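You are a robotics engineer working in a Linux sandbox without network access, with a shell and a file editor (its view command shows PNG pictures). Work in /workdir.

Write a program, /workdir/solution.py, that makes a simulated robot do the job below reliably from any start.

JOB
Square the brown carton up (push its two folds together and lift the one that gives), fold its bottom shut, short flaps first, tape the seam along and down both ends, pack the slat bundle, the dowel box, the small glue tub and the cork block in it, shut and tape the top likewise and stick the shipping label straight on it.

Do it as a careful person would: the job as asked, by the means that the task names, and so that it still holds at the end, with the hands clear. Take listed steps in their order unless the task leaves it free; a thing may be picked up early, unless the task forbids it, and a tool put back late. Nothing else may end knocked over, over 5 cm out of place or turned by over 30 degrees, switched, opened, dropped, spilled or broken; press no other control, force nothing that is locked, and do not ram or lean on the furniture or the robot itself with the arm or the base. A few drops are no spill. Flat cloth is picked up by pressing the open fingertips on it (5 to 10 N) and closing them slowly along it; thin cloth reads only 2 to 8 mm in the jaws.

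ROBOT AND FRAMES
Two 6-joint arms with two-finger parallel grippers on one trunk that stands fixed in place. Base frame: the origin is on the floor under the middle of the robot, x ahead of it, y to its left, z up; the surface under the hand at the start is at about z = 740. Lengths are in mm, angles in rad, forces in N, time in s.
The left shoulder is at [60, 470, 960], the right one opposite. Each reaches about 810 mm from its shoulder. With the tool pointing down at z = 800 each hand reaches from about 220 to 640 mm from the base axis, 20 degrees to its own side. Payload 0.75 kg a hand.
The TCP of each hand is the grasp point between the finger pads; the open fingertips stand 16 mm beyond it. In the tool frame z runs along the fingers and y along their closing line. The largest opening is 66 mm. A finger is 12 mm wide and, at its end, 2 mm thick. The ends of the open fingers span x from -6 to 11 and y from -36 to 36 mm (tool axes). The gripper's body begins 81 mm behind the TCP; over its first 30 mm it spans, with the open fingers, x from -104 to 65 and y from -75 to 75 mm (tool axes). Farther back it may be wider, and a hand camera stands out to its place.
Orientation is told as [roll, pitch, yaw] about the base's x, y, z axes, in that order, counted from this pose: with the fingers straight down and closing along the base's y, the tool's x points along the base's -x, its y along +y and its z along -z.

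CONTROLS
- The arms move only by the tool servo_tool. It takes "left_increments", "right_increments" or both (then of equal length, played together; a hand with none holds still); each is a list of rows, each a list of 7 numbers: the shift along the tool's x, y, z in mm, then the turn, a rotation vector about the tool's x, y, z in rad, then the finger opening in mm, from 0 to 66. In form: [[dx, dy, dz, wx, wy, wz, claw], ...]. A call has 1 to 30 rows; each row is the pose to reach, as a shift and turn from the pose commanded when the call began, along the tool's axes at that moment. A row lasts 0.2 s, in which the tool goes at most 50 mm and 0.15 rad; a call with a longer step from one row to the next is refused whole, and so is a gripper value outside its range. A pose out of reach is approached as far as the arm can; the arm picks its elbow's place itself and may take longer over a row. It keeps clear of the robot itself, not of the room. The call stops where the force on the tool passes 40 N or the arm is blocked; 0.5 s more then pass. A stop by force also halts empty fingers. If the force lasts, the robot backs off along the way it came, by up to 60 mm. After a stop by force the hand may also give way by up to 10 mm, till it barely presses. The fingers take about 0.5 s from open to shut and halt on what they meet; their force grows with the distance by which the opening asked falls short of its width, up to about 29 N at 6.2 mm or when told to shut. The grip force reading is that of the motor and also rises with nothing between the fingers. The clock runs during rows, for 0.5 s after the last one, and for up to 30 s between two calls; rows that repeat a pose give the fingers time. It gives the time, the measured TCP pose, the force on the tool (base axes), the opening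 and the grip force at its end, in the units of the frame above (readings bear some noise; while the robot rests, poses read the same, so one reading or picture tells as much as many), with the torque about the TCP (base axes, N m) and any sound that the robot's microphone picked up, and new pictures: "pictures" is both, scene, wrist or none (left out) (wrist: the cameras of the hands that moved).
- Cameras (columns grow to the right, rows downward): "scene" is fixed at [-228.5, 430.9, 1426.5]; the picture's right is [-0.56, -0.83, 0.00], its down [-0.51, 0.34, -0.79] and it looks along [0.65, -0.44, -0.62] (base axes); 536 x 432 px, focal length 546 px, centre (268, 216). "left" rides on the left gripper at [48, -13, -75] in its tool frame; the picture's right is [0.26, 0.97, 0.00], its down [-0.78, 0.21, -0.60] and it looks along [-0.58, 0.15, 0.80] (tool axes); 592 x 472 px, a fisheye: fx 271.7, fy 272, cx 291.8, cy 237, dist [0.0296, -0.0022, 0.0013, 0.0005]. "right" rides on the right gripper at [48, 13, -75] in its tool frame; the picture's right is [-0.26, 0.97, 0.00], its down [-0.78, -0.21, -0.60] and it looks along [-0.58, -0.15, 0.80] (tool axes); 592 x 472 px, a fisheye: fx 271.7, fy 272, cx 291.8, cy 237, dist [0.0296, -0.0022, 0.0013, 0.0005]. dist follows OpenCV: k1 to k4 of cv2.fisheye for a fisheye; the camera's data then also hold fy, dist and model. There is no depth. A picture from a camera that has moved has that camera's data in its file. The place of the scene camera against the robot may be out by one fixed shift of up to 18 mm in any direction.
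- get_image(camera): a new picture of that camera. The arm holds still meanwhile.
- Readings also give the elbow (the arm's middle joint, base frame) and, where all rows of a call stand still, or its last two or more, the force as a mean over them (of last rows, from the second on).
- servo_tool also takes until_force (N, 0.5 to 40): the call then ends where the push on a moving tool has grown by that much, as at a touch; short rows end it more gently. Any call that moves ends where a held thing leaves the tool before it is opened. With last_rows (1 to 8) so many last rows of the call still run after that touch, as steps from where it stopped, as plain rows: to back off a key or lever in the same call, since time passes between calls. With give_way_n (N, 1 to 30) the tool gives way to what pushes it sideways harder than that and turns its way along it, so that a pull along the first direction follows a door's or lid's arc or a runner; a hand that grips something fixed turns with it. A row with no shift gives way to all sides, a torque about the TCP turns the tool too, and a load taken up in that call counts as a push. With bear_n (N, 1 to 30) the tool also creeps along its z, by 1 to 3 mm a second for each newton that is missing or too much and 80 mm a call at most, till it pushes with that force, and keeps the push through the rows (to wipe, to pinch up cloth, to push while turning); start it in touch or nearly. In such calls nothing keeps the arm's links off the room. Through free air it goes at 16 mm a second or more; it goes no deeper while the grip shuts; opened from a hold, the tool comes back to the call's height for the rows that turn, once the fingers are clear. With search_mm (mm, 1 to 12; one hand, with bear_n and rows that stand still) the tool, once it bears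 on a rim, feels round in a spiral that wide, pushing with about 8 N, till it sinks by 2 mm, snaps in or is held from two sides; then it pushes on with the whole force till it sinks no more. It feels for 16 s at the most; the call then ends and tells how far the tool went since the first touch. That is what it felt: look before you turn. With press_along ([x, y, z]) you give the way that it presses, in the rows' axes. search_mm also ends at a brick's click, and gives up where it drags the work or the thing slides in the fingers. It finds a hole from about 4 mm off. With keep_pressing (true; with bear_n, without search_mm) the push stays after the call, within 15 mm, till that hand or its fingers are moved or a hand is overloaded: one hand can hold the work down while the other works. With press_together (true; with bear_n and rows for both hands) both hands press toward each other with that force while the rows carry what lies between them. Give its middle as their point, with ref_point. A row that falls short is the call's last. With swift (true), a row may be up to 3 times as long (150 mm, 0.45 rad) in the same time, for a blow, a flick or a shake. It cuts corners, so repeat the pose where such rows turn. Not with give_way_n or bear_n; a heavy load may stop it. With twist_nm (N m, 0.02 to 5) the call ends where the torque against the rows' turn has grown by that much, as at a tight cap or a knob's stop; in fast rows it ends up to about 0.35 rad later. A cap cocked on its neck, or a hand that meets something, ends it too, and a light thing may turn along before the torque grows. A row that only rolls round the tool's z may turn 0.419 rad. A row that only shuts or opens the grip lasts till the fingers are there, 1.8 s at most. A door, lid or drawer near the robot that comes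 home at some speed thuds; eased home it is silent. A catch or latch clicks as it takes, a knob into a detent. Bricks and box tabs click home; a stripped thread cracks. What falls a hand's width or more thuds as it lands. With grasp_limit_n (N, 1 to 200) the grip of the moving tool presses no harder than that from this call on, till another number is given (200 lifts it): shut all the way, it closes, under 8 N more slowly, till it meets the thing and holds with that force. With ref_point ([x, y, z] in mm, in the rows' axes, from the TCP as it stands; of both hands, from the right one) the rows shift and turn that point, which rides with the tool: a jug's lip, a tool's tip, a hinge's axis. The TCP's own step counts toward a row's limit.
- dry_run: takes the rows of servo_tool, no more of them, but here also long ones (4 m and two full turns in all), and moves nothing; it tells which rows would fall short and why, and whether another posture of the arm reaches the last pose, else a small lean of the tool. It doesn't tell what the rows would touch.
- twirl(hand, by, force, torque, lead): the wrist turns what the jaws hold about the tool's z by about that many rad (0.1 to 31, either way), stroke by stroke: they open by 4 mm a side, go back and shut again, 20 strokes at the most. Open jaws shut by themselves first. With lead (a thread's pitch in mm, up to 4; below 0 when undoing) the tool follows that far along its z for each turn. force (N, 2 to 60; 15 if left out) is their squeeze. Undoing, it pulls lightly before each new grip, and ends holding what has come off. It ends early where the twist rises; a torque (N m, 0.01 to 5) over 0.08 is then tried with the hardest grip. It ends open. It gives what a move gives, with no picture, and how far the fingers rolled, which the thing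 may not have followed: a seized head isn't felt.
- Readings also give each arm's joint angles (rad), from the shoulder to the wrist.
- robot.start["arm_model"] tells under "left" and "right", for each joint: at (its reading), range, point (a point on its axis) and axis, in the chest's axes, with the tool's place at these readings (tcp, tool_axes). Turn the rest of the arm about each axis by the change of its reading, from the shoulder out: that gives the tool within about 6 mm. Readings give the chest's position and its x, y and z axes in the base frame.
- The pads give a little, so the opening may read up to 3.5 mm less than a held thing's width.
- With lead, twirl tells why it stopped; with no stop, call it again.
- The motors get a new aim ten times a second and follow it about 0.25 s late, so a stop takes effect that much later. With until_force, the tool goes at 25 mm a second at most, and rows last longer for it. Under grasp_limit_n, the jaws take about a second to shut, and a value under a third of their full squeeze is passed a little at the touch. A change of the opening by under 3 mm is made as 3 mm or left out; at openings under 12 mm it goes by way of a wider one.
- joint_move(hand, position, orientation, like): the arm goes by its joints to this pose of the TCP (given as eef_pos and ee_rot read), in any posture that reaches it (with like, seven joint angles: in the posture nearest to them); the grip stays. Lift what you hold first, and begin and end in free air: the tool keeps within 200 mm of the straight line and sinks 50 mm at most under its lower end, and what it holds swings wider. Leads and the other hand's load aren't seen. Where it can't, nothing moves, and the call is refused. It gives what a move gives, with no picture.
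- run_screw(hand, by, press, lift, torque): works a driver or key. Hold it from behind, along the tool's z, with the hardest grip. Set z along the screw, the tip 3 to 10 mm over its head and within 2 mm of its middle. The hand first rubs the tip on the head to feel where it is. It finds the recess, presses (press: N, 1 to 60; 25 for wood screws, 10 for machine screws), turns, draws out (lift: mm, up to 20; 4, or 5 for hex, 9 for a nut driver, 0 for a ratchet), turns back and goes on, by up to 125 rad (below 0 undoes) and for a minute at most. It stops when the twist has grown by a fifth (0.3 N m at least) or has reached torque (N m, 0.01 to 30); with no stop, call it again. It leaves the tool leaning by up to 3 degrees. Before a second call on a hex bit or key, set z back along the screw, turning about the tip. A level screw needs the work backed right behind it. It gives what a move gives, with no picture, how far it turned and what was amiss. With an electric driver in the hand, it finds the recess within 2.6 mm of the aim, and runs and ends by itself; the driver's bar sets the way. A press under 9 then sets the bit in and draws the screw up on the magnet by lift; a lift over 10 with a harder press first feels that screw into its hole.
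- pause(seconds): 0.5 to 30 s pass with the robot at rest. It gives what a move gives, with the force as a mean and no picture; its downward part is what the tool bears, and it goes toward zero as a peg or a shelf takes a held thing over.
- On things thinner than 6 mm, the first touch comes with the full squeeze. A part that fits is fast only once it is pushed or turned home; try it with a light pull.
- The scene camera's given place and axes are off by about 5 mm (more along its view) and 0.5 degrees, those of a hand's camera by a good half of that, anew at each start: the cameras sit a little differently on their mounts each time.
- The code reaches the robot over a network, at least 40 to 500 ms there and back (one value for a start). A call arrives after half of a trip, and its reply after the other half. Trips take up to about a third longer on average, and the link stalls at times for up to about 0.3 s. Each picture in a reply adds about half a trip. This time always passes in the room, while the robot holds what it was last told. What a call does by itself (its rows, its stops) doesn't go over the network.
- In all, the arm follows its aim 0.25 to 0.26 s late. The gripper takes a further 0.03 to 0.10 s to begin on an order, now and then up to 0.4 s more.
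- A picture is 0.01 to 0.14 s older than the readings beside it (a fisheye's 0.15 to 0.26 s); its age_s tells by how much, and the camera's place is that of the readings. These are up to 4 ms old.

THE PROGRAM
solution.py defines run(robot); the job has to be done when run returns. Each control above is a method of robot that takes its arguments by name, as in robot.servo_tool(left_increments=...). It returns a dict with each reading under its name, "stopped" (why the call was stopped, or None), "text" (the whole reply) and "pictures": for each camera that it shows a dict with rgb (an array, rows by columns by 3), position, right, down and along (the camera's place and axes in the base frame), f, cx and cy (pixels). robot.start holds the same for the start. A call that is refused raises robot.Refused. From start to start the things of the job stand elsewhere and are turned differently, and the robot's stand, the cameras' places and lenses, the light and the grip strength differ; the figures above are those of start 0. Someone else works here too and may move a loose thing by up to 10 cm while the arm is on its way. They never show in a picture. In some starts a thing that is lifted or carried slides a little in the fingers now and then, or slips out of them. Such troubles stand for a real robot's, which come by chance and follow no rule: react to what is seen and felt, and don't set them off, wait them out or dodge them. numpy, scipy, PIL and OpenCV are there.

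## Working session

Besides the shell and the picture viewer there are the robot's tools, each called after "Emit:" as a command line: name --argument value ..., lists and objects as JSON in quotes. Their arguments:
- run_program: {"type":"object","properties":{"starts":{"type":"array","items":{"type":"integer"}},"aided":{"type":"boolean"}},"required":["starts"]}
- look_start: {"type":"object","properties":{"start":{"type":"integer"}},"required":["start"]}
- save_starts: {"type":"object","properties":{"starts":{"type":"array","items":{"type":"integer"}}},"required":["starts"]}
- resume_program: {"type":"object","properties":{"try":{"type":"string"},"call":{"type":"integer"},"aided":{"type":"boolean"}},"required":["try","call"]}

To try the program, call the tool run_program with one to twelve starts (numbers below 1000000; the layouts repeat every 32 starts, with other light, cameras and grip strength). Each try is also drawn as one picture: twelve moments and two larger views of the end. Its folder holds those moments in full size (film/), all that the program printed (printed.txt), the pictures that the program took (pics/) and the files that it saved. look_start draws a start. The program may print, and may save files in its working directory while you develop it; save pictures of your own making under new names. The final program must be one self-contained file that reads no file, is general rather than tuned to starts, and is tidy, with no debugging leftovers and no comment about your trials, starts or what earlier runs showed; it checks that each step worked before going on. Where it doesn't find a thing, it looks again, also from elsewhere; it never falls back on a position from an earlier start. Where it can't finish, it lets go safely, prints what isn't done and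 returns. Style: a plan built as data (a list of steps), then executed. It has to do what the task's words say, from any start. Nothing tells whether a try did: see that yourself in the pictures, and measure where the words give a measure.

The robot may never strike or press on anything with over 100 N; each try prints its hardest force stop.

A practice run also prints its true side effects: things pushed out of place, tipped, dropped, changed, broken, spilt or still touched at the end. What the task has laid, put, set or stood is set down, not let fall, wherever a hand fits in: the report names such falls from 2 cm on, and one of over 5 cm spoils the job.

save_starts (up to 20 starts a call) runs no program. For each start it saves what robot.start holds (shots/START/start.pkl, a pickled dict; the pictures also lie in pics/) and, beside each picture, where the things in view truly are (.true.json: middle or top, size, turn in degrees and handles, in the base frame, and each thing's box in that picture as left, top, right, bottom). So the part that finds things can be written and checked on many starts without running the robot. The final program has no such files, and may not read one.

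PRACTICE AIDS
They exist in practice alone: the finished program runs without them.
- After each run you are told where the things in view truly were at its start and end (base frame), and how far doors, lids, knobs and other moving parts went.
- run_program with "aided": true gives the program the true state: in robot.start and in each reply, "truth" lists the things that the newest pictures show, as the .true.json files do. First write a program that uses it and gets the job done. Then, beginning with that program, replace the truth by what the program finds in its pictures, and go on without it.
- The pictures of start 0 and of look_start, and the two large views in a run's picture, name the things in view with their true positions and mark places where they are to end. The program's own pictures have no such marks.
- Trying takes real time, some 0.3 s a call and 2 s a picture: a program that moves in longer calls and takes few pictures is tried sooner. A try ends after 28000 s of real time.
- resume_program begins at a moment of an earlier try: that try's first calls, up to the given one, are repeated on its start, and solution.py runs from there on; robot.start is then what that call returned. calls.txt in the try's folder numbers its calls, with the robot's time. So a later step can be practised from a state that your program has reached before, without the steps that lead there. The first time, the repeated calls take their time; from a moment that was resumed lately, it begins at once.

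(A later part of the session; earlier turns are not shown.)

```bash
cd /workdir && cat src/a_geom.py src/b_robot.py src/c_view.py
```

```text
"""Squares up, tapes, packs, shuts and labels a carton with two arms.

Lengths are in mm and all poses are 4 x 4 matrices in the robot's base frame.
"""
import contextlib
import itertools
import re
from functools import partial

import cv2
import numpy as np
from scipy.optimize import least_squares

X, Y, Z = np.eye(3)
DOWN = np.diag([-1.0, 1.0, -1.0])


class Failure(Exception):
    """A step cannot be completed."""


class Refusal(Failure):
    """The robot did not accept a call."""


class Slip(Failure):
    """What a hand held has left it."""


def require(fact, complaint):
    if not fact:
        raise Failure(complaint)


# ---------------------------------------------------------------- geometry

def vec(*a):
    return np.array(a, float)


def norm(v):
    return np.linalg.norm(v, axis=-1)


def unit(v):
    v = np.asarray(v, float)
    return v / np.maximum(norm(v), 1e-12)[..., None]


def wrap(a, period=2 * np.pi):
    return (a + period / 2) % period - period / 2


def cosd(a):
    return np.cos(np.radians(a))


def sind(a):
    return np.sin(np.radians(a))


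def from_rotvec(w):
    return cv2.Rodrigues(np.asarray(w, float))[0]


def rotvec(R):
    return cv2.Rodrigues(np.ascontiguousarray(R[:3, :3]))[0].ravel()


def rot(axis, degrees):
    return from_rotvec(unit(axis) * np.radians(degrees))


def pose(p=(0, 0, 0), R=np.eye(3)):
    T = np.eye(4)
    T[:3, :3], T[:3, 3] = R, p
    return T


def shift(*p):
    return pose(np.hstack(p))


def turn(axis, degrees, about=(0, 0, 0)):
    R = rot(axis, degrees)
    return pose(about - R @ about, R)


def nudge(x):
    """A small motion: three shifts in mm and three turns in degrees."""
    return pose(x[:3], from_rotvec(np.radians(x[3:6])))


def inv(T):
    return pose(-T[:3, :3].T @ T[:3, 3], T[:3, :3].T)


def apply(T, P):
    return np.asarray(P, float) @ T[:3, :3].T + T[:3, 3]


def blend(A, B, t):
    w = rotvec(A[:3, :3].T @ B[:3, :3])
    return pose(A[:3, 3] + t * (B[:3, 3] - A[:3, 3]), A[:3, :3] @ from_rotvec(w * t))


def gap(A, B):
    """Distance and angle (degrees) between two poses."""
    return norm(A[:3, 3] - B[:3, 3]), np.degrees(norm(rotvec(inv(A) @ B)))


def axes(z, x=None, y=None):
    """The rotation with this z axis whose x (or y) axis is nearest to the one given."""
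    z = unit(z)
    y = unit(np.cross(z, x)) if y is None else unit(np.cross(z, np.cross(y, z)))
    return np.c_[np.cross(y, z), y, z]


def heading(v):
    return np.degrees(np.arctan2(v[1], v[0]))


def planar(x, y, yaw, z=0.0):
    return pose((x, y, z), rot(Z, yaw))


def padded(lists):
    """The lists, brought to one length by repeating their last entries."""
    lists = list(map(list, lists))
    return [entries + entries[-1:] * (max(map(len, lists)) - len(entries)) for entries in lists]


# ---------------------------------------------------------------- robot

TIP = 16.0
LONGEST_ROW = vec(47, 8.2)


def tip_at(p, R):
    """The tool pose that puts the fingertips' midpoint at p."""
    return pose(p, R) @ shift(0, 0, -TIP)


class Arm:
    """Kinematics, calibration and the commanded and measured state of one arm."""

    JOINTS = [0, 1, 3, 4, 5, 6]
    SAG = vec(0.7, 0.15, 0.165, 0.7, 0.45, 3.0)  # degrees per N m
    FRICTION = vec(0.29, 0.15, 0.34, 0.11, 0.03, 0.22)  # degrees
    LOAD_FRICTION = vec(0, 0.075, 0.035, 0, 0.15, 0)  # degrees per N m

    def __init__(self, name, start):
        self.name, self.side = name, 1 if name == "left" else -1
        model = start["arm_model"][name]
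        at, points, dirs, self.limits = (np.array(model[k], float)[self.JOINTS]
                                         for k in ("at", "point", "axis", "range"))
        self.shoulder = points[1] + np.round(start["chest position"])
        upper = points[2] - points[1]
        self.upper, self.fore = norm(upper), norm(points[4] - points[2])
        self.hand = norm(model["tcp"] - points[4])
        self.crank = np.arctan2(upper @ np.cross(dirs[1], Z), upper[2]) - at[1]
        s = np.sign(dirs[0, 2])
        self.signs = vec(s, 1, 1, s, 1, s)
        self.offset, self.rise = np.zeros(6), 0 * Z
        self.read(start)
        self.mount = inv(self.reading) @ camera_pose(start["pictures"][name])
        self.mount_error = np.eye(4)
        self.load, self.cargo = (0.0, vec(0, 0, 0)), np.zeros((0, 4))
        self.opening = float(np.clip(self.width, 0, 66))
        self.resync()

    def read(self, reply):
        get = lambda key: np.array(reply[f"{self.name}_{key}"], float)
        roll, pitch, yaw = np.degrees(get("ee_rot"))
        self.reading = pose(get("eef_pos") + self.rise, rot(Z, yaw) @ rot(Y, pitch) @ rot(X, roll) @ DOWN)
        self.joints = get("joint angles")[self.JOINTS]
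        self.force, self.torque = get("contact_force"), get("ft_torque")
        self.width, self.squeeze = float(get("width")), float(get("gripper_force"))

    def resync(self):
        """Takes the place where the arm is as the place where it is meant to be."""
        self.q, self.aim = self.joints + self.offset, self.now
        self.trim, self.drag, self.sent = np.zeros(6), np.zeros(6), self.q
        self.command, self.synced = self.reading, False
        self.push = np.zeros(3)

    def motor_pose(self, q):
        """The pose to ask for so that, sagging and dragging, the joints come to q."""
        T, points, dirs = self.chain(q)
        masses = ((1, 0.8, 0.3 * points[1] + 0.7 * points[2]), (2, 0.73, 0.37 * points[2] + 0.63 * points[4]),
                  (5, 0.7, apply(T, (-10, 0, -110))), (5, self.load[0], apply(T, self.load[1])))
        weight = np.zeros(6)
        for last, kg, centre in masses:
            lever = (centre - points)[:last + 1]
            weight[:last + 1] += 0.00981 * kg * (lever[:, 0] * dirs[:last + 1, 1] - lever[:, 1] * dirs[:last + 1, 0])
        weight -= 0.001 * (np.cross(apply(T, Z * TIP) - points, self.push) * dirs).sum(1)
        q = q + self.trim
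        self.drag, self.sent = np.clip(self.drag + (q - self.sent) / 0.001, -1, 1), q
        friction = (self.FRICTION + self.LOAD_FRICTION * abs(weight)) * self.drag
        return self.fk(q - self.offset + np.radians(friction - self.SAG * weight))

    def corrected(self, reading, joints, offset):
        return self.fk(joints + offset) @ inv(self.fk(joints)) @ reading

    @property
    def now(self):
        return self.corrected(self.reading, self.joints, self.offset)

    def chain(self, q):
        """The tool pose, a point on each joint's axis and these axes."""
        R, p, points, dirs = np.eye(3), self.shoulder, [], []
        links = (0 * Z, self.upper * vec(np.sin(self.crank), 0, np.cos(self.crank)),
                 0 * Z, self.fore * Z, 0 * Z, self.hand * Z)
        for angle, sign, about_z, link in zip(q * self.signs, self.signs, (1, 0, 0, 1, 0, 1), links):
            c, s = np.cos(angle), np.sin(angle)
            points.append(p)
            dirs.append(R[:, 1 + about_z] * sign)
            R = R @ (((c, -s, 0), (s, c, 0), (0, 0, 1)) if about_z else ((c, 0, s), (0, 1, 0), (-s, 0, c)))
            p = p + R @ link
        return pose(p, R), np.array(points), np.array(dirs)

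    def fk(self, q):
        return self.chain(q)[0]

    def jacobian(self, q):
        T, points, dirs = self.chain(q)
        return T, np.r_[np.cross(dirs, T[:3, 3] - points).T, dirs.T]

    def slack(self, q):
        """How far (rad) the nearest joint is from its limit."""
        return min((q - self.offset - self.limits[:, 0]).min(), (self.limits[:, 1] - q + self.offset).min())

    def postures(self, T):
        """All joint angles within the limits that reach this pose."""
        w = T[:3, 3] - T[:3, 2] * self.hand - self.shoulder
        c = (w @ w - self.upper ** 2 - self.fore ** 2) / (2 * self.upper * self.fore)
        if abs(c) > 1:
            return []
        bend, waist = np.arccos(c), np.arctan2(w[1], w[0])
        lean = np.arctan2(np.hypot(w[0], w[1]), w[2]) - np.arctan2(self.fore * np.sin(bend), self.upper + self.fore * c)
        M = (from_rotvec(Z * waist) @ from_rotvec(Y * (lean + bend))).T @ T[:3, :3]
        a, b, d = np.arctan2(M[1, 2], M[0, 2]), np.arccos(np.clip(M[2, 2], -1, 1)), np.arctan2(M[2, 1], -M[2, 0])
        found = [vec(waist, lean - self.crank, bend + self.crank, *wrist) * self.signs
                 for wrist in ((a, b, d), (wrap(a + np.pi), -b, wrap(d + np.pi)))]
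        return [q for q in found if self.slack(q) > 0]

    def follow(self, T, q):
        """The joint angles for a pose close to that of q."""
        weights = vec(1, 1, 1, 200, 200, 200)
        for _ in range(30):
            at, J = self.jacobian(q)
            miss = np.r_[T[:3, 3] - at[:3, 3], rotvec(T[:3, :3] @ at[:3, :3].T)] * weights
            if norm(miss) < 0.2:
                break
            J = J * weights[:, None]
            q = q + np.linalg.solve(J.T @ J + 30 * np.eye(6), J.T @ miss)
        if norm(miss) > 3 or self.slack(q) < 0:
            raise Failure(f"the {self.name} hand cannot reach {T[:3, 3].round()}")
        return q

    def line(self, q, T, steps):
        qs, start = [q], self.fk(q)
        for t in steps:
            qs.append(self.follow(blend(start, T, t), qs[-1]))
        return qs


class Robot:
    """Moves both arms to true poses and takes pictures whose cameras are placed truly."""

    def __init__(self, link):
        self.link, self.heard = link, ""
        self.left, self.right = Arm("left", link.start), Arm("right", link.start)
        self.arms = (self.left, self.right)
        self.scene_pose = camera_pose(link.start["pictures"]["scene"])

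    def other(self, arm):
        return self.right if arm is self.left else self.left

    def call(self, control, **arguments):
        try:
            reply = getattr(self.link, control)(**arguments)
        except self.link.Refused as refusal:
            raise Refusal(str(refusal)) from refusal
        self.heard += "".join(line for line in reply["text"].splitlines() if line.startswith("heard"))
        if "left_eef_pos" in reply:
            for arm in self.arms:
                arm.read(reply)
        return reply

    def look(self, arm=None):
        name = arm.name if arm else "scene"
        picture = self.call("get_image", camera=name)["pictures"][name]
        if arm is None:
            return View(picture, self.scene_pose)
        reading = shift(arm.rise) @ camera_pose(picture)
        return View(picture, arm.corrected(reading, arm.joints, arm.offset) @ arm.mount_error, arm, reading)

    def level(self, rise):
        """From now on adds this shift to all places of the arms and the cameras."""
        self.scene_pose = shift(rise) @ self.scene_pose
        for arm in self.arms:
            arm.rise, arm.shoulder = arm.rise + rise, arm.shoulder + rise
            arm.reading, arm.command, arm.aim = shift(rise) @ (arm.reading, arm.command, arm.aim)

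    def stop_of(self, reply, *moved):
        """Raises if a call was stopped, unless only a flap left the gap between the fingers of an empty hand.

        A hand that stood still goes on pressing.
        """
        stopped = reply["stopped"] or ("out of reach" if "out of reach" in reply["text"] else "")
        if stopped and not any(f"({arm.name} hand): the held thing" in stopped for arm in self.arms if not arm.load[0]):
            for arm in self.arms:
                if arm in moved or not arm.push.any():
                    arm.resync()
            self.sync(*(arm for arm in self.arms if arm.push.any()))
            raise (Slip if "the held thing" in stopped else Failure)(stopped)
        return stopped

    def jump(self, arm, q):
        """Moves by an absolute order, after which the commanded pose is known exactly."""
        arm.trim = np.zeros(6)
        T = arm.motor_pose(q)
        R = T[:3, :3] @ DOWN
        angles = vec(np.arctan2(R[2, 1], R[2, 2]), -np.arcsin(R[2, 0]), np.arctan2(R[1, 0], R[0, 0]))
        reply = self.call("joint_move", hand=arm.name, position=(T[:3, 3] - arm.rise).tolist(),
                          orientation=angles.tolist(), like=np.insert(q, 2, 0).tolist())
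        arm.command, arm.q, arm.aim, arm.synced = T, q, arm.fk(q), True
        if self.stop_of(reply, arm):
            self.sync(self.other(arm), arm)

    def sync(self, *arms):
        """Restores the commanded poses, which a stop has changed."""
        for arm in arms:
            try:
                self.jump(arm, arm.q)
            except Refusal:
                arm.command, arm.synced = arm.reading, True

    def play(self, tracks, **options):
        """Runs rows of (joint angles, opening, push) for one or both arms."""
        tracks = dict(zip(tracks, padded(tracks.values())))
        self.sync(*(arm for arm in tracks if not arm.synced))
        while any(tracks.values()):
            arguments, ends, done = dict(options), {}, 30
            for arm, rows in tracks.items():
                increments = arguments[arm.name + "_increments"] = []
                for arm.q, arm.opening, arm.push in rows[:done]:
                    last, wanted = ends.get(arm, arm.command), arm.motor_pose(arm.q)
                    ends[arm] = blend(last, wanted, 1 / max(1, *(gap(last, wanted) / LONGEST_ROW)))
                    step = inv(arm.command) @ ends[arm]
                    increments.append([*step[:3, 3].tolist(), *rotvec(step).tolist(), float(arm.opening)])
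            try:
                reply = self.call("servo_tool", **arguments)
            except Refusal:
                for arm in tracks:
                    arm.resync()
                raise
            for arm in tracks:
                arm.command, arm.aim = ends[arm], arm.fk(arm.q)
            if self.stop_of(reply, *tracks):
                row = re.search(r"row (\d+)", reply["stopped"])
                done = max(min(int(row[1]) if row else done, len(increments)) - 1, 0)
                for arm, rows in tracks.items():
                    arm.q, arm.opening, arm.push = rows[done]
                self.sync(*self.arms)
            tracks = {arm: rows[done:] for arm, rows in tracks.items()}

    def move(self, paths, step=30.0, hold=0, **options):
        """Moves along straight lines through waypoints: a pose, an opening, a push (N) or a tuple of these."""
        tracks = {arm: [(arm.q, arm.opening, arm.push)] for arm in paths}
        for waypoints in zip(*padded(paths.values())):
            legs, n = {}, 1
            for arm, waypoint in zip(paths, waypoints):
                q, opening, push = tracks[arm][-1]
                goal = [opening, push, arm.fk(q)]
                for part in waypoint if isinstance(waypoint, tuple) else (waypoint,):
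                    goal[np.ndim(part)] = part
                lengths = vec(*gap(arm.fk(q), goal[2]), norm(goal[1] - push)) / (step, min(5.0, step / 2), 3)
                legs[arm], n = goal, max(n, int(np.ceil(lengths.max() - 0.05)))
            while True:
                steps = np.arange(1, n + 1) / n
                qs = {arm: arm.line(tracks[arm][-1][0], goal[2], steps) for arm, goal in legs.items()}
                if n > 100 or max(abs(np.diff(q, axis=0)).max() for q in qs.values()) < 0.2:
                    break
                n *= 2
            for arm, (opening, push, _) in legs.items():
                before = tracks[arm][-1][2]
                tracks[arm] += [(q, opening, before + t * (push - before)) for q, t in zip(qs[arm][1:], steps)]
        return self.play({arm: rows[1:] + rows[-1:] * hold for arm, rows in tracks.items()}, **options)

    def go(self, arm, *waypoints, **options):
        return self.move({arm: waypoints}, **options)

    def swing(self, routes, hold=0):
        """Moves by the joints through lists of joint angles."""
        tracks = {}
        for arm, route in routes.items():
            rows, q = [], arm.q
            for goal in route:
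                samples = [arm.fk(q + (goal - q) * t) for t in np.linspace(0, 1, 11)]
                worst = np.max([gap(a, b) for a, b in zip(samples, samples[1:])], axis=0) * 10
                n = int(max(worst[0] / 30, worst[1] / 5, abs(goal - q).max() / 0.14)) + 1
                rows += [(q + (goal - q) * i / n, arm.opening, arm.push) for i in range(1, n + 1)]
                q = goal
            tracks[arm] = rows + rows[-1:] * hold
        return self.play(tracks)

    def flip(self, arm, q):
        """Bends the wrist through its straight posture to the other side."""
        try:
            self.jump(arm, q)
        except Refusal:
            self.swing({arm: [q]}, hold=2)
        if arm.joints[4] * q[4] < 0:
            arm.resync()
            raise Failure(f"the {arm.name} wrist has not flipped")

    def settle(self, *arms, within=1.5):
        """Trims the commands until the soft joints hold the tools where they are meant to be."""
        for _ in range(4):
            off = [arm for arm in arms if max(gap(arm.now, arm.aim) / vec(1, 0.7)) > within]
            if not off:
                break
            for arm in off:
                miss = arm.q - arm.follow(arm.now, arm.q)
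                arm.trim = np.clip(arm.trim + np.clip(miss, -0.025, 0.025), -0.06, 0.06)
            self.play({arm: [(arm.q, arm.opening, arm.push)] * 2 for arm in off})


# ---------------------------------------------------------------- cameras

def camera_pose(picture):
    R = np.c_[picture["right"], picture["down"], picture["along"]]
    return pose(picture["position"], from_rotvec(rotvec(R)))


class View:
    """A picture together with its camera's lens and pose."""

    def __init__(self, picture, T, arm=None, reading=None):
        self.rgb, self.T, self.arm = np.asarray(picture["rgb"], np.uint8), T, arm
        self.focal = vec(picture["f"], picture.get("fy", picture["f"]))
        self.centre = vec(picture["cx"], picture["cy"]) - 0.5
        self.fisheye = np.r_[picture["dist"][::-1], 1] if picture.get("model") == "fisheye" else None
        self.reading, self.joints = reading, arm and arm.joints
        self.robot_balls = self.shades = self.colours = None

    @property
    def eye(self):
        return self.T[:3, 3]

    def project(self, P):
        q = (np.asarray(P, float) - self.eye) @ self.T[:3, :3]
        if self.fisheye is None:
            scale = 1 / np.maximum(q[..., 2], 1e-3)
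        else:
            r = norm(q[..., :2]) + 1e-9
            angle = np.arctan2(r, q[..., 2])
            scale = angle * np.polyval(self.fisheye, angle ** 2) / r
        return self.centre + self.focal * q[..., :2] * scale[..., None]

    def frames(self, P):
        uv = self.project(P)
        return (uv > 3).all(-1) & (uv + 4 < self.rgb.shape[1::-1]).all(-1) & (norm(uv - self.centre) < 1.15 * self.focal[0])

    def past_robot(self, P):
        """By how much the lines of sight to these points miss the robot and what it holds."""
        centres, radii, sight = self.robot_balls[:, :3] - self.eye, self.robot_balls[:, 3], P - self.eye
        nearest = np.clip(sight @ centres.T / norm(sight)[:, None] ** 2, 0, 1)[..., None] * sight[:, None]
        return (norm(nearest - centres) - radii)[:, norm(centres) > radii + 15].min(1)

    def own_rays(self, uv):
        xy = (np.asarray(uv, float) - self.centre) / self.focal
        r = norm(xy)[..., None] + 1e-9
        angle = np.arctan(r)
        if self.fisheye is not None:
            for _ in range(8):
                angle = r / np.polyval(self.fisheye, angle ** 2)
        return np.concatenate([xy / r * np.sin(angle), np.cos(angle)], -1)

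    def rays(self, uv):
        return self.own_rays(uv) @ self.T[:3, :3].T

    def on_plane(self, uv, z):
        v = self.rays(uv)
        return self.eye + v * ((z - self.eye[2]) / v[..., 2])[..., None]

    def features(self):
        """Rays (camera axes) and descriptors of corners away from the dark robot."""
        dark = (cv2.GaussianBlur(self.rgb, (0, 0), 1).max(2) < 70).astype(np.uint8)
        dark = cv2.dilate(cv2.morphologyEx(dark, cv2.MORPH_OPEN, np.ones((7, 7))), np.ones((13, 13)))
        sift = cv2.SIFT_create(nfeatures=900, contrastThreshold=0.015)
        spots, codes = sift.detectAndCompute(cv2.cvtColor(self.rgb, cv2.COLOR_RGB2GRAY), 1 - dark)
        fine = [i for i, spot in enumerate(spots) if spot.size < 9]
        if len(fine) < 2:
            return np.eye(3), np.zeros((3, 128))
        uv = np.array([spots[i].pt for i in fine]) - 0.25
        return self.own_rays(uv), np.sqrt(codes[fine] / codes[fine].sum(1, keepdims=True))


def match_views(views):
    """Pairs of rays that see the same corner, with the numbers of their views."""
    features = [view.features() for view in views]
    pairs = []
    for i, (rays_i, codes_i) in enumerate(features):
        for j, (rays_j, codes_j) in enumerate(features[:i]):
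            likeness = codes_i @ codes_j.T
            best = likeness.argmax(1)
            second, first = np.partition(likeness, -2, axis=1)[:, -2:].T
            mutual = likeness.argmax(0)[best] == np.arange(len(best))
            good = mutual & (1 - first < 0.5 * (1 - second)) & (first > 0.93)
            pairs += [(i, j, *a, *b) for a, b in zip(rays_i[good], rays_j[best[good]])]
    pairs = np.reshape(pairs, (-1, 8))
    return pairs[:, 0].astype(int), pairs[:, 1].astype(int), pairs[:, 2:5], pairs[:, 5:]


def calibrate(robot, views):
    """Finds joint offsets and camera mounts that make the views agree; gives the count of matches."""
    first, second, rays_a, rays_b = match_views(views)
    spread = np.r_[np.tile([1, 1, 1, 3, 2, 3, 2, 2, 4, 0.25, 0.25, 0.25], 2), 12, 12, 12, 0.5, 0.5, 0.5]

    def place(view, x):
        if view.arm is None:
            return robot.scene_pose @ nudge(x[24:])
        y = x[:12] if view.arm is robot.left else x[12:24]
        return view.arm.corrected(view.reading, view.joints, np.radians(y[:6])) @ nudge(y[6:])

    def misses(x):
        T = np.array([place(view, x) for view in views])
        a = np.einsum("nij,nj->ni", T[first, :3, :3], rays_a)
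        b = np.einsum("nij,nj->ni", T[second, :3, :3], rays_b)
        base = T[first, :3, 3] - T[second, :3, 3]
        na, nb = np.cross(base, a), np.cross(base, b)
        return 272 * (na * b).sum(1) / np.sqrt((na ** 2 + nb ** 2).sum(1) + 1)

    x = np.zeros(len(spread))
    for scale in (20, 10, 5, 3, 2, 1.2, 0.8, 0.6, 0.5, 0.5, 0.5, 0.5):
        miss = misses(x)
        J = np.array([misses(x + 0.01 * e) - miss for e in np.eye(len(x))]).T / 0.01
        JW = J.T / (scale ** 2 + miss ** 2) / 4
        x -= np.linalg.solve(JW @ J + np.diag(spread ** -2.0), JW @ miss + x / spread ** 2)
    agreed = abs(misses(x)) < 0.8
    for view, T in [(view, place(view, x)) for view in views]:
        view.T = T
    robot.scene_pose = robot.scene_pose @ nudge(x[24:])
    for arm, y in zip(robot.arms, (x[:12], x[12:24])):
        arm.q = arm.q - arm.offset + np.radians(y[:6])
        arm.offset, arm.mount_error, arm.aim, arm.sent = np.radians(y[:6]), nudge(y[6:]), arm.fk(arm.q), arm.q
    seen = np.bincount(np.r_[first[agreed], second[agreed]], minlength=len(views))
    return min(sum(n for n, view in zip(seen, views) if view.arm is arm) for arm in robot.arms)
```

```bash
cd /workdir && cat src/d_plan.py src/e_things.py
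```

```text
# ---------------------------------------------------------------- planning

HOME = vec(0.15, -0.26, 2.0, 0, 1.2, 0.14)
TABLE = 740.0
PLATFORM = (shift(0, 0, 735), vec(370, 1400, 200))
TABLE_TOP = (shift(700, 0, TABLE - 50), vec(1050, 2400, 100))


class Solids:
    """A set of boxes, each given as the pose of its middle and its size."""

    def __init__(self, boxes):
        self.T = np.reshape([inv(T) for T, _ in boxes], (-1, 4, 4))
        self.half = np.reshape([size for _, size in boxes], (-1, 1, 3)) / 2

    def local(self, points):
        return points @ self.T[:, :3, :3].transpose(0, 2, 1) + self.T[:, None, :3, 3]

    def distances(self, points):
        out = abs(self.local(points)) - self.half
        return (norm(np.maximum(out, 0)) + np.minimum(out.max(2), 0)).min(0, initial=np.inf)

    def distance(self, balls):
        """The least distance from the balls to the boxes."""
        return (self.distances(balls[:, :3]) - balls[:, 3]).min(initial=np.inf)

    def hide(self, points, eye):
        """Which points lie behind a box, as seen from the eye."""
        start = self.local(points)
        way = self.local(eye[None]) - start + 1e-9
        enter, leave = ((side * np.sign(way) * (self.half - 0.1) - start) / way for side in (-1, 1))
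        return (np.maximum(enter.max(2), 0) < np.minimum(leave.min(2), 1)).any(0)


class Scene(Solids):
    """All that an arm keeps clear of. At work its fingers may touch the table and the carton, but no other thing."""

    def __init__(self, work, others):
        super().__init__([PLATFORM, TABLE_TOP, *work, *others])
        self.others = Solids(others)

    def clearance(self, balls):
        return min(self.others.distance(balls[:len(FINGER_BALLS)]), self.distance(balls[len(FINGER_BALLS):]))


def placed(T, balls):
    return np.c_[apply(T, balls[:, :3]), balls[:, 3]]


def ball_distance(a, b):
    return (norm(a[:, None, :3] - b[:, :3]) - a[:, None, 3] - b[:, 3]).min()


HAND_BALLS = np.array([(x, y, z, 12) for x, z in ((-15, -93), (15, -93), (-20, -112), (20, -112))
                       for y in (-64, -42, -20, 0, 20, 42, 64)]
                      + [(x, y, z, 21) for x, z in ((-77, -112), (-92, -117)) for y in (-7, 7)]
                      + [(-48, 0, -126, 20), (52, 9, -78, 15), (52, -9, -78, 15), (40, 0, -96, 18)]
                      + [(0, 0, z, 34) for z in (-125, -160, -200)], float)
FINGER = [*((5 + 0.13 * d, 1 + 0.185 * d, TIP - d, 1 + 0.185 * min(d, 70)) for d in (3, 9, 17, 27, 40, 56, 78)),
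          (14, 31, -79, 12)]
FINGER_BALLS = np.concatenate([vec(*FINGER) * (x, y, 1, 1) for x in (-1, 1) for y in (-1, 1)])


def hand_balls(T, opening):
    """Balls that fill the hand, those of the fingers first."""
    return placed(T, np.r_[FINGER_BALLS + np.outer(np.sign(FINGER_BALLS[:, 1]), (0, opening / 2, 0, 0)), HAND_BALLS])


def arm_balls(arm, q, opening):
    T, points, _ = arm.chain(q)
    links = np.r_[np.linspace(points[4], points[2], 8)[1:], np.linspace(points[2], points[1], 6)[1:4]]
    return np.r_[hand_balls(T, opening), np.c_[links, [34] * 5 + [42] * 5]]


def loaded_balls(arm, q, opening):
    return np.r_[arm_balls(arm, q, opening), placed(arm.fk(q), arm.cargo)]


def ease(arm, q):
    """How far a posture is from joint limits and singularities, on the scale of a clearance in mm."""
    return min(120 * arm.slack(q) - 4, 60 * abs(q[4]) - 8, 50 * q[2] - 8)


def continued(arm, q, T, depth=3):
    """The posture that a straight move from q to the pose ends in, if there is one."""
    ends = [end for end in arm.postures(T) if end[4] * q[4] > 0 and ease(arm, end) > 0]
    if not ends or abs(ends[0] - q).max() < 0.7:
        return ends[0] if ends else None
    halfway = continued(arm, q, blend(arm.fk(q), T, 0.5), depth - 1) if depth else None
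    return None if halfway is None else continued(arm, halfway, T, depth - 1)


def rate(arm, path, scenes):
    """The best margin with which the arm can follow these waypoints, and its postures on the way."""
    best = (-np.inf, None)
    for q in arm.postures(path[0][0]):
        qs = [q]
        while len(qs) < len(path) and qs[-1] is not None:
            qs.append(continued(arm, qs[-1], path[len(qs)][0]))
        if qs[-1] is not None:
            margins = [(ease(arm, q), scene.clearance(arm_balls(arm, q, waypoint[1])))
                       for q, waypoint, scene in zip(qs, path, itertools.cycle(scenes))]
            best = max(best, (np.min(margins) + 0.02 * np.min(margins, 0).sum(), qs), key=lambda b: b[0])
    return best


def choose(options, scenes, beside=None, enough=20.0):
    """Picks one of its paths for each arm; earlier paths win if their margin is enough.

    Gives the margin and {arm: (number of the path, postures)}. An arm that stays where it is may be named as beside.
    """
    ranked = []
    for arm, paths in options.items():
        rated = [rate(arm, path, scenes) for path in paths]
        rated = [(min(m, enough) - 2 * i / len(paths), i, qs) for i, (m, qs) in enumerate(rated) if qs]
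        ranked.append([(m, i, qs, [loaded_balls(arm, q, w[1]) for q, w in zip(qs, paths[i])])
                       for m, i, qs in sorted(rated, key=lambda r: -r[0])[:12]])
    best = (-np.inf, None)
    for combination in sorted(itertools.product(*ranked), key=lambda c: sorted(-r[0] for r in c)[::-1]):
        margin, tracks = min(r[0] for r in combination), [r[3] for r in combination]
        if margin <= best[0]:
            break
        if beside:
            tracks.append([loaded_balls(beside, beside.q, beside.width)])
        if len(tracks) > 1:
            margin = min(margin, min(map(ball_distance, *padded(tracks))) - 8)
        if margin > best[0]:
            best = (margin, {arm: r[1:3] for arm, r in zip(options, combination)})
    return best


def legs(a, b):
    """The postures from a to b; where the wrist flips over, its middle joint moves alone."""
    if a[4] * b[4] > 0:
        return [a, b]
    straight = a + (b - a) * a[4] / (a[4] - b[4])
    return [a, *(straight + np.copysign(0.3, end[4]) * np.eye(6)[4] for end in (a, b)), b]


def route(robot, arm, goal, scene, attempt):
    """Postures by way of which the arm and its cargo get to the goal without touching anything."""
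    other = robot.other(arm)
    others = loaded_balls(other, other.q, other.width)

    def clearance(q):
        balls = loaded_balls(arm, q, arm.width)
        return min(scene.distance(balls), ball_distance(balls, others) - 8)

    ends = [(q, clearance(q) - 1) for q in (arm.q, goal)]

    def free(a, b):
        stops = legs(a, b)
        steps = np.concatenate([np.linspace(p, q, int(abs(q - p).max() / 0.04) + 2) for p, q in zip(stops, stops[1:])])
        return all(clearance(q) > min(20, *(c + 15 * abs(q - end).max() for end, c in ends))
                   for q in (*steps[3::6], *steps))

    def length(via):
        return abs(np.diff([arm.q, *via, goal], axis=0) * (2, 2, 2, 1, 1, 0.5)).max(1).sum()

    def stopover(t, size):
        q = arm.q + (goal - arm.q) * t + size * dice.normal((0, -0.3, -0.1, 0, 0, 0), 0.3)
        q[4] = np.copysign(max(abs(q[4]), 0.35), goal[4] if goal[4] * arm.q[4] > 0 else q[4])
        return np.clip(q, arm.limits[:, 0] + 0.2, arm.limits[:, 1] - 0.2)

    if attempt == 0 and free(arm.q, goal):
        return [goal]
    dice = np.random.default_rng(attempt)
    detours = [[stopover(t, size) for t in ts]
               for size in dice.uniform(0.2, 1.8, 250) + 0.2 * attempt for ts in ([dice.uniform(size=6)], [0, 1])]
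    for via in sorted(detours, key=length):
        if all(map(free, [arm.q, *via], [*via, goal])):
            return [*via, goal]
    return None


def travel(robot, arm, goal, scene):
    """Takes the arm through free air to a posture."""
    if arm.push.any():
        robot.go(arm, 0 * Z)
    postures = next(filter(None, (route(robot, arm, goal, scene, attempt) for attempt in range(4))), None)
    require(postures, f"the {arm.name} arm finds no free way")
    for posture in postures:
        for q in legs(arm.q, posture)[1:]:
            if q[4] * arm.q[4] < 0:
                robot.flip(arm, q)
            else:
                robot.swing({arm: [q]})


# ---------------------------------------------------------------- things

LENGTH, WIDTH, HEIGHT, FLAP, BOARD = 220.0, 150.0, 91.0, 75.0, 3.5
CORNERS = np.array(list(itertools.product((-0.5, 0.5), repeat=3)))
ROLLER = vec(141.5, -51, 0)
GUN_HOLD = pose((-44, -17, 3), axes(vec(1, 0, -1), y=-Y))
GUN_BALLS = np.array([(35 + 32 * cosd(a), 8 + 32 * sind(a), 0, 32) for a in range(0, 360, 60)]
                     + [(138, -48, 0, 26), (120, -25, 0, 28), (85, -25, 0, 36)])
LABEL_BALLS = np.array([(0, 20, -20, 50.0)])
SIZES = dict(slat=vec(140, 46, 30), dowel=vec(85, 52, 34), tub=vec(55, 55, 34), cork=vec(90, 50, 28))
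SHAPES = dict(gun=[((35, 8, 0), (112, 76, 58)), ((35, 8, 0), (76, 112, 58)), ((112, -34, 0), (88, 62, 58)),
                   ((-86, -17, -7), (135, 22, 42)), ((-20, -9, -25), (36, 62, 8))],
              feeder=[((0, 14, -37), (120, 146, 76))], label=[((0, 0, 0), (76, 114, 0))],
              leaflet=[((97 + 19 * i, 0, 29 + 67 * i), (194 - 38 * i, 420, 67)) for i in range(4)])
WEIGHTS = dict(slat=0.1, dowel=0.08, tub=0.08, cork=0.04, gun=0.42, label=0.002)
GRIP_WIDTHS = dict(slat=45, dowel=51, tub=54, cork=49, gun=21)
SQUEEZES = dict(slat=25, dowel=10, tub=10, cork=10, gun=200)


def boxes_of(name, T):
    """The boxes that a thing at this pose fills."""
    return [(T @ shift(*middle), vec(*size)) for middle, size in SHAPES.get(name) or [((0, 0, 0), SIZES[name])]]


def box_balls(size):
    """Balls that roughly fill a box."""
    radius = size.min() / 2
    rows = [np.linspace(radius - side / 2, side / 2 - radius, int(side / radius)) for side in size]
    return np.array([(*p, radius + 2) for p in itertools.product(*rows)])


def balls_of(name, T):
    return np.concatenate([placed(middle, box_balls(np.maximum(size, 30))) for middle, size in boxes_of(name, T)])


class Carton:
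    """The carton's middle (x along its length, z toward the end being worked on) and the angles of its creases."""

    def __init__(self, T, corner=2.0, flaps=np.zeros(8)):
        self.T, self.corner, self.flaps = T, corner, np.array(flaps, float)

    def changed(self, **state):
        return Carton(**{**vars(self), **state})

    def folded(self, far, back=0, front=0, nearer=None):
        """The same carton with its upper flaps at these angles; the short ones are the far and the nearer one."""
        return self.changed(flaps=np.r_[back, far, front, nearer or far, self.flaps[4:]])

    @property
    def shut(self):
        return self.flaps[[0, 2]].min() > 75

    @property
    def trapped(self):
        """Whether a long flap leans over the short ones far enough to keep them down."""
        return self.flaps[[0, 2]].max() > 26

    def holds(self, T, height):
        """Whether a pose is between the walls and at most this high above their middle."""
        return (abs(apply(inv(self.T), T[:3, 3])) < (LENGTH / 2, WIDTH / 2, height)).all()

    def turned_over(self):
        """The same carton, told from its other end."""
        return Carton(self.T @ turn(X, 180), 180 - self.corner, self.flaps[[6, 5, 4, 7, 2, 1, 0, 3]])

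    def turned_round(self):
        """The same carton, told with its x axis the other way."""
        return Carton(self.T @ turn(Z, 180), self.corner, self.flaps[[2, 3, 0, 1, 6, 7, 4, 5]])

    def walls(self):
        """For each wall the middle of its inner face, with y pointing outward, and its length."""
        along, across = LENGTH / 2 * X, WIDTH / 2 * vec(cosd(self.corner), sind(self.corner), 0)
        corners = [along + across, along - across, -along - across, -along + across]
        return [(self.T @ pose((a + b) / 2, axes(Z, x=b - a)), norm(b - a))
                for a, b in zip(np.roll(corners, 1, 0), corners)]

    def hinge(self, i):
        """The middle of an upper flap's crease, with the axes of its wall."""
        return self.walls()[i][0] @ shift(0, BOARD / 2, HEIGHT / 2 - BOARD * (i % 2))

    def hull(self):
        """The upright box around the carton."""
        frame = planar(0, 0, heading(self.T[:3, 0]))
        corners = np.concatenate([apply(inv(frame) @ T, CORNERS * size) for T, size in self.boxes()])
        return frame @ shift((corners.min(0) + corners.max(0)) / 2), np.ptp(corners, axis=0)

    def boxes(self):
        """The four walls, the four upper flaps and the four lower flaps."""
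        walls, flaps = [], ([], [])
        for i, (T, length) in enumerate(self.walls()):
            middle, height = T @ shift(0, BOARD / 2, 0), HEIGHT - 2 * BOARD * (i % 2)
            walls.append((middle, vec(length, BOARD, height)))
            for end, up in enumerate((1, -1)):
                hinge = middle @ pose(Z * up * height / 2, rot(X, up * self.flaps[4 * end + i]))
                flaps[end].append((hinge @ shift(0, 0, up * FLAP / 2), vec(length - 6, BOARD, FLAP)))
        return walls + flaps[0] + flaps[1]
```

```bash
cd /workdir && cat src/f_moves.py
```

```text
# ---------------------------------------------------------------- hand poses

PACK_LEAN = 25
FOLD_STYLES = list(itertools.product((0, 12, -12, 24, -24), (0, 180)))


def attitude(tilt=0.0, lean=0.0, roll=0.0):
    """A hand from above, tilted toward +y, and leaning toward its camera so that the pads' edges lead."""
    return rot(X, -tilt) @ rot(Z, roll) @ DOWN @ rot(Y, -lean)


def finger_at(p, R, side, opening, edge=0.0):
    """The tool pose that puts the tip of the finger on that side at p."""
    return pose(p, R) @ shift(-edge, -np.sign(R[:, 1] @ side) * opening / 2, -TIP)


def on_flap(carton, i, angle, radius, along, R, opening, off=0.0):
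    """The waypoint at which the outer fingertip holds a flap at this angle against its crease."""
    hinge, face = carton.hinge(i), rot(X, angle)
    edge = np.interp(face[:, 1] @ R[:, 0], (-0.1, 0.1), (9, -6))
    T = hinge @ finger_at(face @ (along, BOARD / 2 + off, radius), R, Y, opening, edge)
    force = 0.0 if off else (450, 300)[i % 2] / radius * np.clip((angle - carton.flaps[i]) / 25, 0, 1)
    return T, opening, -force * hinge[:3, :3] @ face[:, 1]


def raised(waypoint, height):
    return (shift(0, 0, height) @ waypoint[0], *waypoint[1:])


def backed(waypoint, distance):
    return waypoint[0] @ shift(0, 0, -distance), waypoint[1], 0 * Z


def watch_paths(arm, target, distance, side):
    """Tool poses from which the hand's camera sees the target from about this side, clear of the fingers."""
    paths = []
    for aside, slope, roll in itertools.product((0, 30, -30, 60, -60), (55, 42, 70), (0, 180, 90, -90)):
        out = rot(Z, heading(side) + aside) @ rot(Y, -slope) @ X
        R = axes(-out, x=-Z) @ rot(Z, roll) @ rot(Y, 12)
        paths.append([(pose(target + distance * out, R) @ shift(-arm.mount[:3, 3]), 66.0)])
    return paths


def lying(ground, corner):
    """The carton on its front wall, whose middle is at the ground pose, with its bottom toward the robot."""
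    middle = (0, -WIDTH / 2 * cosd(corner), BOARD + WIDTH / 2 * sind(corner))
    return Carton(ground @ pose(middle, axes(-X, y=Z)), corner)


def ground_of(carton):
    return planar(*carton.walls()[2][0][:2, 3], heading(carton.T[:3, 0]) + 90, TABLE)


def swivelled(ground, share=1.0):
    """The ground pose, turned about the left fold this share of the way to where the carton can be pushed open.

    The right arm is too soft to push on a fold that lies far ahead, and the flaps have to rise clear of the platform.
    """
    askew, corner = heading(ground[:, 0]), apply(ground, (-HEIGHT / 2 - FLAP, -LENGTH / 2 - WIDTH, 0))
    angle = -askew if askew > 10 else min(6 - askew, 13) * (corner[0] < 195)
    return ground @ turn(Z, share * angle, LENGTH / 2 * Y)


def arc_force(angle):
    """The forces inward and downward that raise the right fold and keep the fingertip in its groove."""
    down, moment = np.interp(angle, (12, 32, 58, 95), (2, 6, 9, 10)), np.interp(angle, (12, 32, 95), (200, 400, 550))
    return ((down * cosd(angle) + moment / WIDTH) / sind(angle), down) if angle < 100 else (0, 5)


def on_low_fold(ground, angle, style, off=0.0, up=0.0):
    """The waypoint at which closed fingers bar the way of the left fold: on the table until the wall is steep."""
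    inward, down = arc_force(angle)
    height, weight = (1, 6) if angle < 50 else (8, 0)
    tip = (0, LENGTH / 2 + 2 + height / 4 + off, height + up)
    T = ground @ tip_at(tip, attitude(np.interp(angle, (55, 88), (32, 45)), *style))
    return T, 0.0, (off == 0) * (-(inward + 0.3 * down) * ground[:3, 1] - weight * Z)


def on_high_fold(ground, angle, style, off=0.0, up=0.0):
    """The waypoint at which the pad of the outer finger bears on the lying carton's right fold."""
    inward, down = arc_force(angle)
    fold = (0, -LENGTH / 2 - 2 - WIDTH * cosd(angle) - off, 4 + WIDTH * sind(angle) + up)
    T = ground @ finger_at(fold, attitude(-np.interp(angle, (0, 100), (15, 40)), *style), -Y, 66)
    return T, 66.0, (off == 0) * (inward * ground[:3, 1] - down * Z)


def swivel_paths(grounds):
    """For the left and the right hand, ways to take the flat carton through these ground poses."""
    stops = [(grounds[0], 45), *((ground, 0) for ground in grounds), (grounds[-1], 45)]
    return [[[on_fold(ground, 2, style, 8, up) for ground, up in stops] for style in FOLD_STYLES]
            for on_fold in (on_low_fold, on_high_fold)]


def squaring_paths(stages):
    """For the left and the right hand, ways to take the lying carton through these ground poses and corner angles."""
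    lows, highs = [], []
    barred, end = [stage for stage in stages[1:] if stage[1] < 100], stages[-1][0]
    for style in FOLD_STYLES:
        lows.append([on_low_fold(*stages[0], style, 8, up) for up in (45, 0)]
                    + [on_low_fold(*stage, style) for stage in barred]
                    + [on_low_fold(*barred[-1], style, *away) for away in ((45, 18), (100, 55), (170, 90))])
        highs.append([on_high_fold(*stages[0], style, 8, up) for up in (45, 0)]
                     + [on_high_fold(*stage, style) for stage in (*stages[1:], (end, 120), (end, 104))]
                     + [on_high_fold(end, angle, style, 0.1, up) for angle, up in ((104, 0), (95, 2), (88, 20), (84, 70))])
    return lows, highs


def short_flap_paths(carton, i, angles):
    paths = []
    for spin, roll in itertools.product((0, 20, -20), (0, 180)):
        def at(angle, off=0.0):
            tilt, normal = np.interp(angle, (0, 45), (22, 28)), rot(X, angle)[:, 1]
            R = rot(normal, np.interp(angle, (0, 60), (spin, 0))) @ attitude(tilt, 7, roll)
            return on_flap(carton, i, angle, 58, 0, R, 28.0, off)

        paths.append([raised(at(angles[0], 9), 25), at(angles[0], 8), *map(at, angles)])
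    return paths


def lever_paths(carton, i):
    """Astride a long flap, one fingertip folds the near short flap down; then the hand tips the long flap over it.

    The last six waypoints lead away again. Where the short flap follows the fingertip up, the hand stays tilted
    meanwhile, since an upright finger would jam between the two flaps.
    """
    paths, side, rest, overhang = [], 1 - i, carton.flaps[3], FLAP * sind(np.clip(carton.flaps[i] - 3, 0, 15))
    tilts = (42, 32, 15, 0, 0, 0) if i == 0 else (46, 46, 46, 46, 30, 0)
    for leans in ((30, 44), (38, 44)) if i == 0 else ((30, 30), (22, 22), (36, 38)):
        def at(angle, inward, tilt, opening, off=0.0):
            radial, normal = vec(sind(angle), 0, cosd(angle)), vec(-cosd(angle), 0, sind(angle))
            tip = vec(-LENGTH / 2 - 2, -inward, -BOARD) + 36 * radial + (2 + off) * normal
            force = 0.0 if off else 8 * np.clip((angle - rest) / 25, 0, 1)
            R = attitude(-tilt, np.interp(tilt, (0, 44), leans), 90 * i)
            return carton.hinge(i) @ finger_at(tip * (side, 1, 1), R, -Y, opening, 9), opening, -force * Z

        paths.append([raised(at(rest, 22 + overhang, 0, 44.0, 6), height) for height in (80, 40)]
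                     + [at(rest, 12, 0, 26.0, 8), *(at(angle, 12, 0, 26.0) for angle in np.linspace(rest, 94, 4)),
                        at(94, 11, 10, 16.0), at(94, 9, 25, 12.0), at(94, 8, 44 + i, 12.0)]
                     + [at(*stage, 1) for stage in zip((92, 84, 72), (8, 11, 18), tilts, (26.0, 40.0, 50.0))]
                     + [raised(at(rest, 30, tilt, 50.0, 8), height) for tilt, height in zip(tilts[3:], (0, 30, 80))])
    return paths


def front_flap_paths(carton, angles):
    """Ways to fold the front flap right opposite the other hand, so that the carton does not turn."""
    return [[raised(on_flap(carton, 2, angles[0], 54, 66, R, 0.0, 14), height) for height in (20, 0)]
            + [on_flap(carton, 2, angle, 54 - aside, 66 - aside, R, 0.0)
               for angle, aside in zip(angles, np.interp(angles, (50, 90), (0, 18)))]
            for R in (attitude(10, 48, -60), attitude(25, 45, -60), attitude(10, 55, -80), attitude(10, 42, -45))]


def back_flap_paths(carton, angles):
    """Ways to fold the back flap that end with a fingertip on either side of the seam."""
    paths = []
    for first, last in itertools.product((0, 20, -20, 35, -35), (0, -20)):
        def at(angle, off=0.0):
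            spin, tilt = np.interp(angle, (20, 80), (first, last)), np.interp(angle, (0, 45, 90), (22, 30, 22))
            return on_flap(carton, 0, angle, 60, -70, rot(rot(X, angle)[:, 1], spin) @ attitude(tilt), 30.0, off=off)

        hold = carton.T @ tip_at((-74, 0, HEIGHT / 2 + 5), attitude(0, 30))
        paths.append([raised(at(angles[0], 12), 30), at(angles[0], 10), *map(at, angles),
                      (hold, 32.0, -9 * Z), (hold, 32.0, -18 * Z)])
    return paths


def pin_paths(carton):
    """Ways for closed fingers to pin the shut carton to the table, beside the tape's track."""
    return [[(carton.T @ finger_at((-15, 60, HEIGHT / 2 + height), rot(Z, side) @ attitude(0, 44), Y, 0, 9),
              0.0, -force * Z) for height, force in ((30, 0), (2, 0), (2, 16))] for side in (-90, -70, -110, -50)]


def gun_paths(T):
    holds = [T @ turn(Z, yaw, GUN_HOLD[:3, 3]) @ GUN_HOLD for yaw in (0, 4, -4, 8, -8, 12, -12)]
    return [[(shift(0, 0, height) @ hold, 44.0) for height in (110, 30, 0)] for hold in holds]


def roller_at(carton, grip, x, z, tilt, push_x=0.0, push_z=0.0):
    """The waypoint that puts the roller at this place in the seam's plane and undoes half of the gun's droop."""
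    R = axes(-Y, x=vec(sind(tilt), 0, -cosd(tilt))) @ blend(GUN_HOLD, inv(grip), 0.5)[:3, :3]
    return carton.T @ pose((x, 0, z), R) @ shift(-apply(grip, ROLLER)), 0.0, carton.T[:3, :3] @ (push_x, 0, push_z)


def pinch_paths(cartons, bend):
    """Ways to carry the carton through these poses by one of its long flaps, which at first is bent outward."""
    paths = []
    for spin, i, side in itertools.product((0, 20, -20, 35, -35, 45, -45), (0, 2), (1, -1)):
        hold = pose((0.6 * spin, 0, FLAP - 20), rot(Y, spin) @ axes(-Z, y=side * Y))
        flaps = [carton.hinge(i) @ turn(X, carton.flaps[i]) for carton in cartons]
        poses = [T @ hold for T in (flaps[0] @ turn(X, -bend, hold[:3, 3]), *flaps[1:])]
        paths.append([(poses[0] @ shift(0, 0, -58), 32.0), *((T, 0.0) for T in poses),
                      (poses[-1] @ shift(0, 0, -70), 32.0)])
    return paths


def squeeze_path(cartons, side, opening, slant, roll=None):
    """Fingertips on a long wall while the carton turns over. They grip only when square to it: then they roll along."""
    path = []
    for n, carton in enumerate(cartons):
        stage, out = min(n, len(cartons) - 1 - n), side * carton.T[:3, 1]
        way = slant[0] * Z + slant[1] * np.cross(out, Z)
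        if roll is None:
            R = axes(-out - way, x=Z)
        else:
            R = axes(-out - way * (stage < 2), x=carton.T[:3, 2]) @ rot(Z, roll)
        tip = apply(carton.T, -30 * Z) + out * (WIDTH / 2 + BOARD + 1) + (16 * out + 25 * Z) * (stage == 0)
        path.append((tip_at(tip - R[:, 0] * 9 * (roll is None), R), opening, -13.0 * (stage > 0) * out))
    return path


def shove_paths(cartons):
    """Ways for both fingertips to push the shut carton through these poses by its front wall."""
    return [[(carton.T @ tip_at((0, -WIDTH / 2 - off, up), rot(Y, spin) @ attitude(-tilt, 0, roll)), 66.0)
             for carton, off, up in zip(cartons, (30, 30, 11, 11), (80, 0, 0, 0))]
            for spin, tilt, roll in itertools.product((0, 25, -25), (20, 32), (90, -90))]


def top_hold(name, lean, offset=0.0):
    """The tool pose, in an item's axes, that holds it by its sides."""
    return tip_at((offset, 0, SIZES[name][2] / 2 - 15), attitude(0, lean))


def grasp_paths(name, T, lean, askew, offset=0.0):
    """Ways down to an item; the hand may come so many degrees askew, since the item then turns into the grip."""
    paths = []
    skews = itertools.product((0, 8, -8, 16, -16, 23, -23), (0, 10, -10))
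    skews = sorted((skew for skew in skews if norm(skew) <= askew), key=norm)
    for (tilt, yaw), side in itertools.product(skews, range(0, 360, 30 if name == "tub" else 180)):
        hold = T @ turn(Z, side) @ pose((offset, 0, 0), rot(Z, yaw) @ rot(X, tilt)) @ top_hold(name, lean)
        paths.append([(shift(0, 0, height) @ hold, 66.0) for height in (75, 28, 0)])
    return paths


def stow_path(carton, name, column, row, below, offset):
    """The way into the carton: a long item enters end first, and the hand's rail tilts clear of the short flap."""
    path = []
    for height in (175 - below, 130, 100, 80, 55, 25, 0):
        pitch = np.interp(height, (50, 100), (0, 30)) * (name == "slat")
        inward = 0.25 * pitch or np.interp(height + below, (70, 150), (0, row))
        rest = BOARD * 1.5 - HEIGHT / 2 + below + SIZES[name][2] / 2
        spot = carton.T @ shift(column, inward - row, rest + 5 + height) @ turn(Y, -column / 5.5) @ turn(Z, -90)
        path.append((spot @ top_hold(name, PACK_LEAN - pitch, offset), 0.0))
    return path


def label_holds():
    """Tool poses, in the label's axes, that pinch the end that overhangs the feeder's bar."""
    return [tip_at((-26 * sind(side), -42 - 11.5 * sind(side) ** 2, 0), rot(Z, -side) @ rot(X, -slope) @ axes(Y, y=up * Z))
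            @ shift(-2.5, 0, 0)
            for slope in (15, 25, 33) for side in (0, 30, -30, 55, -55, 80, -80, -95) for up in (1, -1)]


def label_paths(T, holds):
    """Ways in to the label's end from the side and then straight up with it."""
    return [[(shift(-40 * unit((T @ hold)[:3, 2] * (1, 1, 0))) @ T @ hold, 26.0), (T @ hold, 26.0),
             (shift(0, 0, 90) @ T @ hold, 0.0)] for hold in holds]


def press_paths(T, spots):
    """Ways to press both fingertips on each of these spots of the label."""
    return [[(T @ tip_at((x, y, height), R) @ shift(-6, 0, 0), 22.0, -force * Z)
             for x, y in spots for height, force in ((14, 0), (1, 0), (1, 14), (1, 14), (1, 0), (14, 0))]
            for R in (attitude(0, lean, roll) for lean in (8, 30, 45) for roll in (0, 180, -45, 135, -90, 90, 45, -135))]
```

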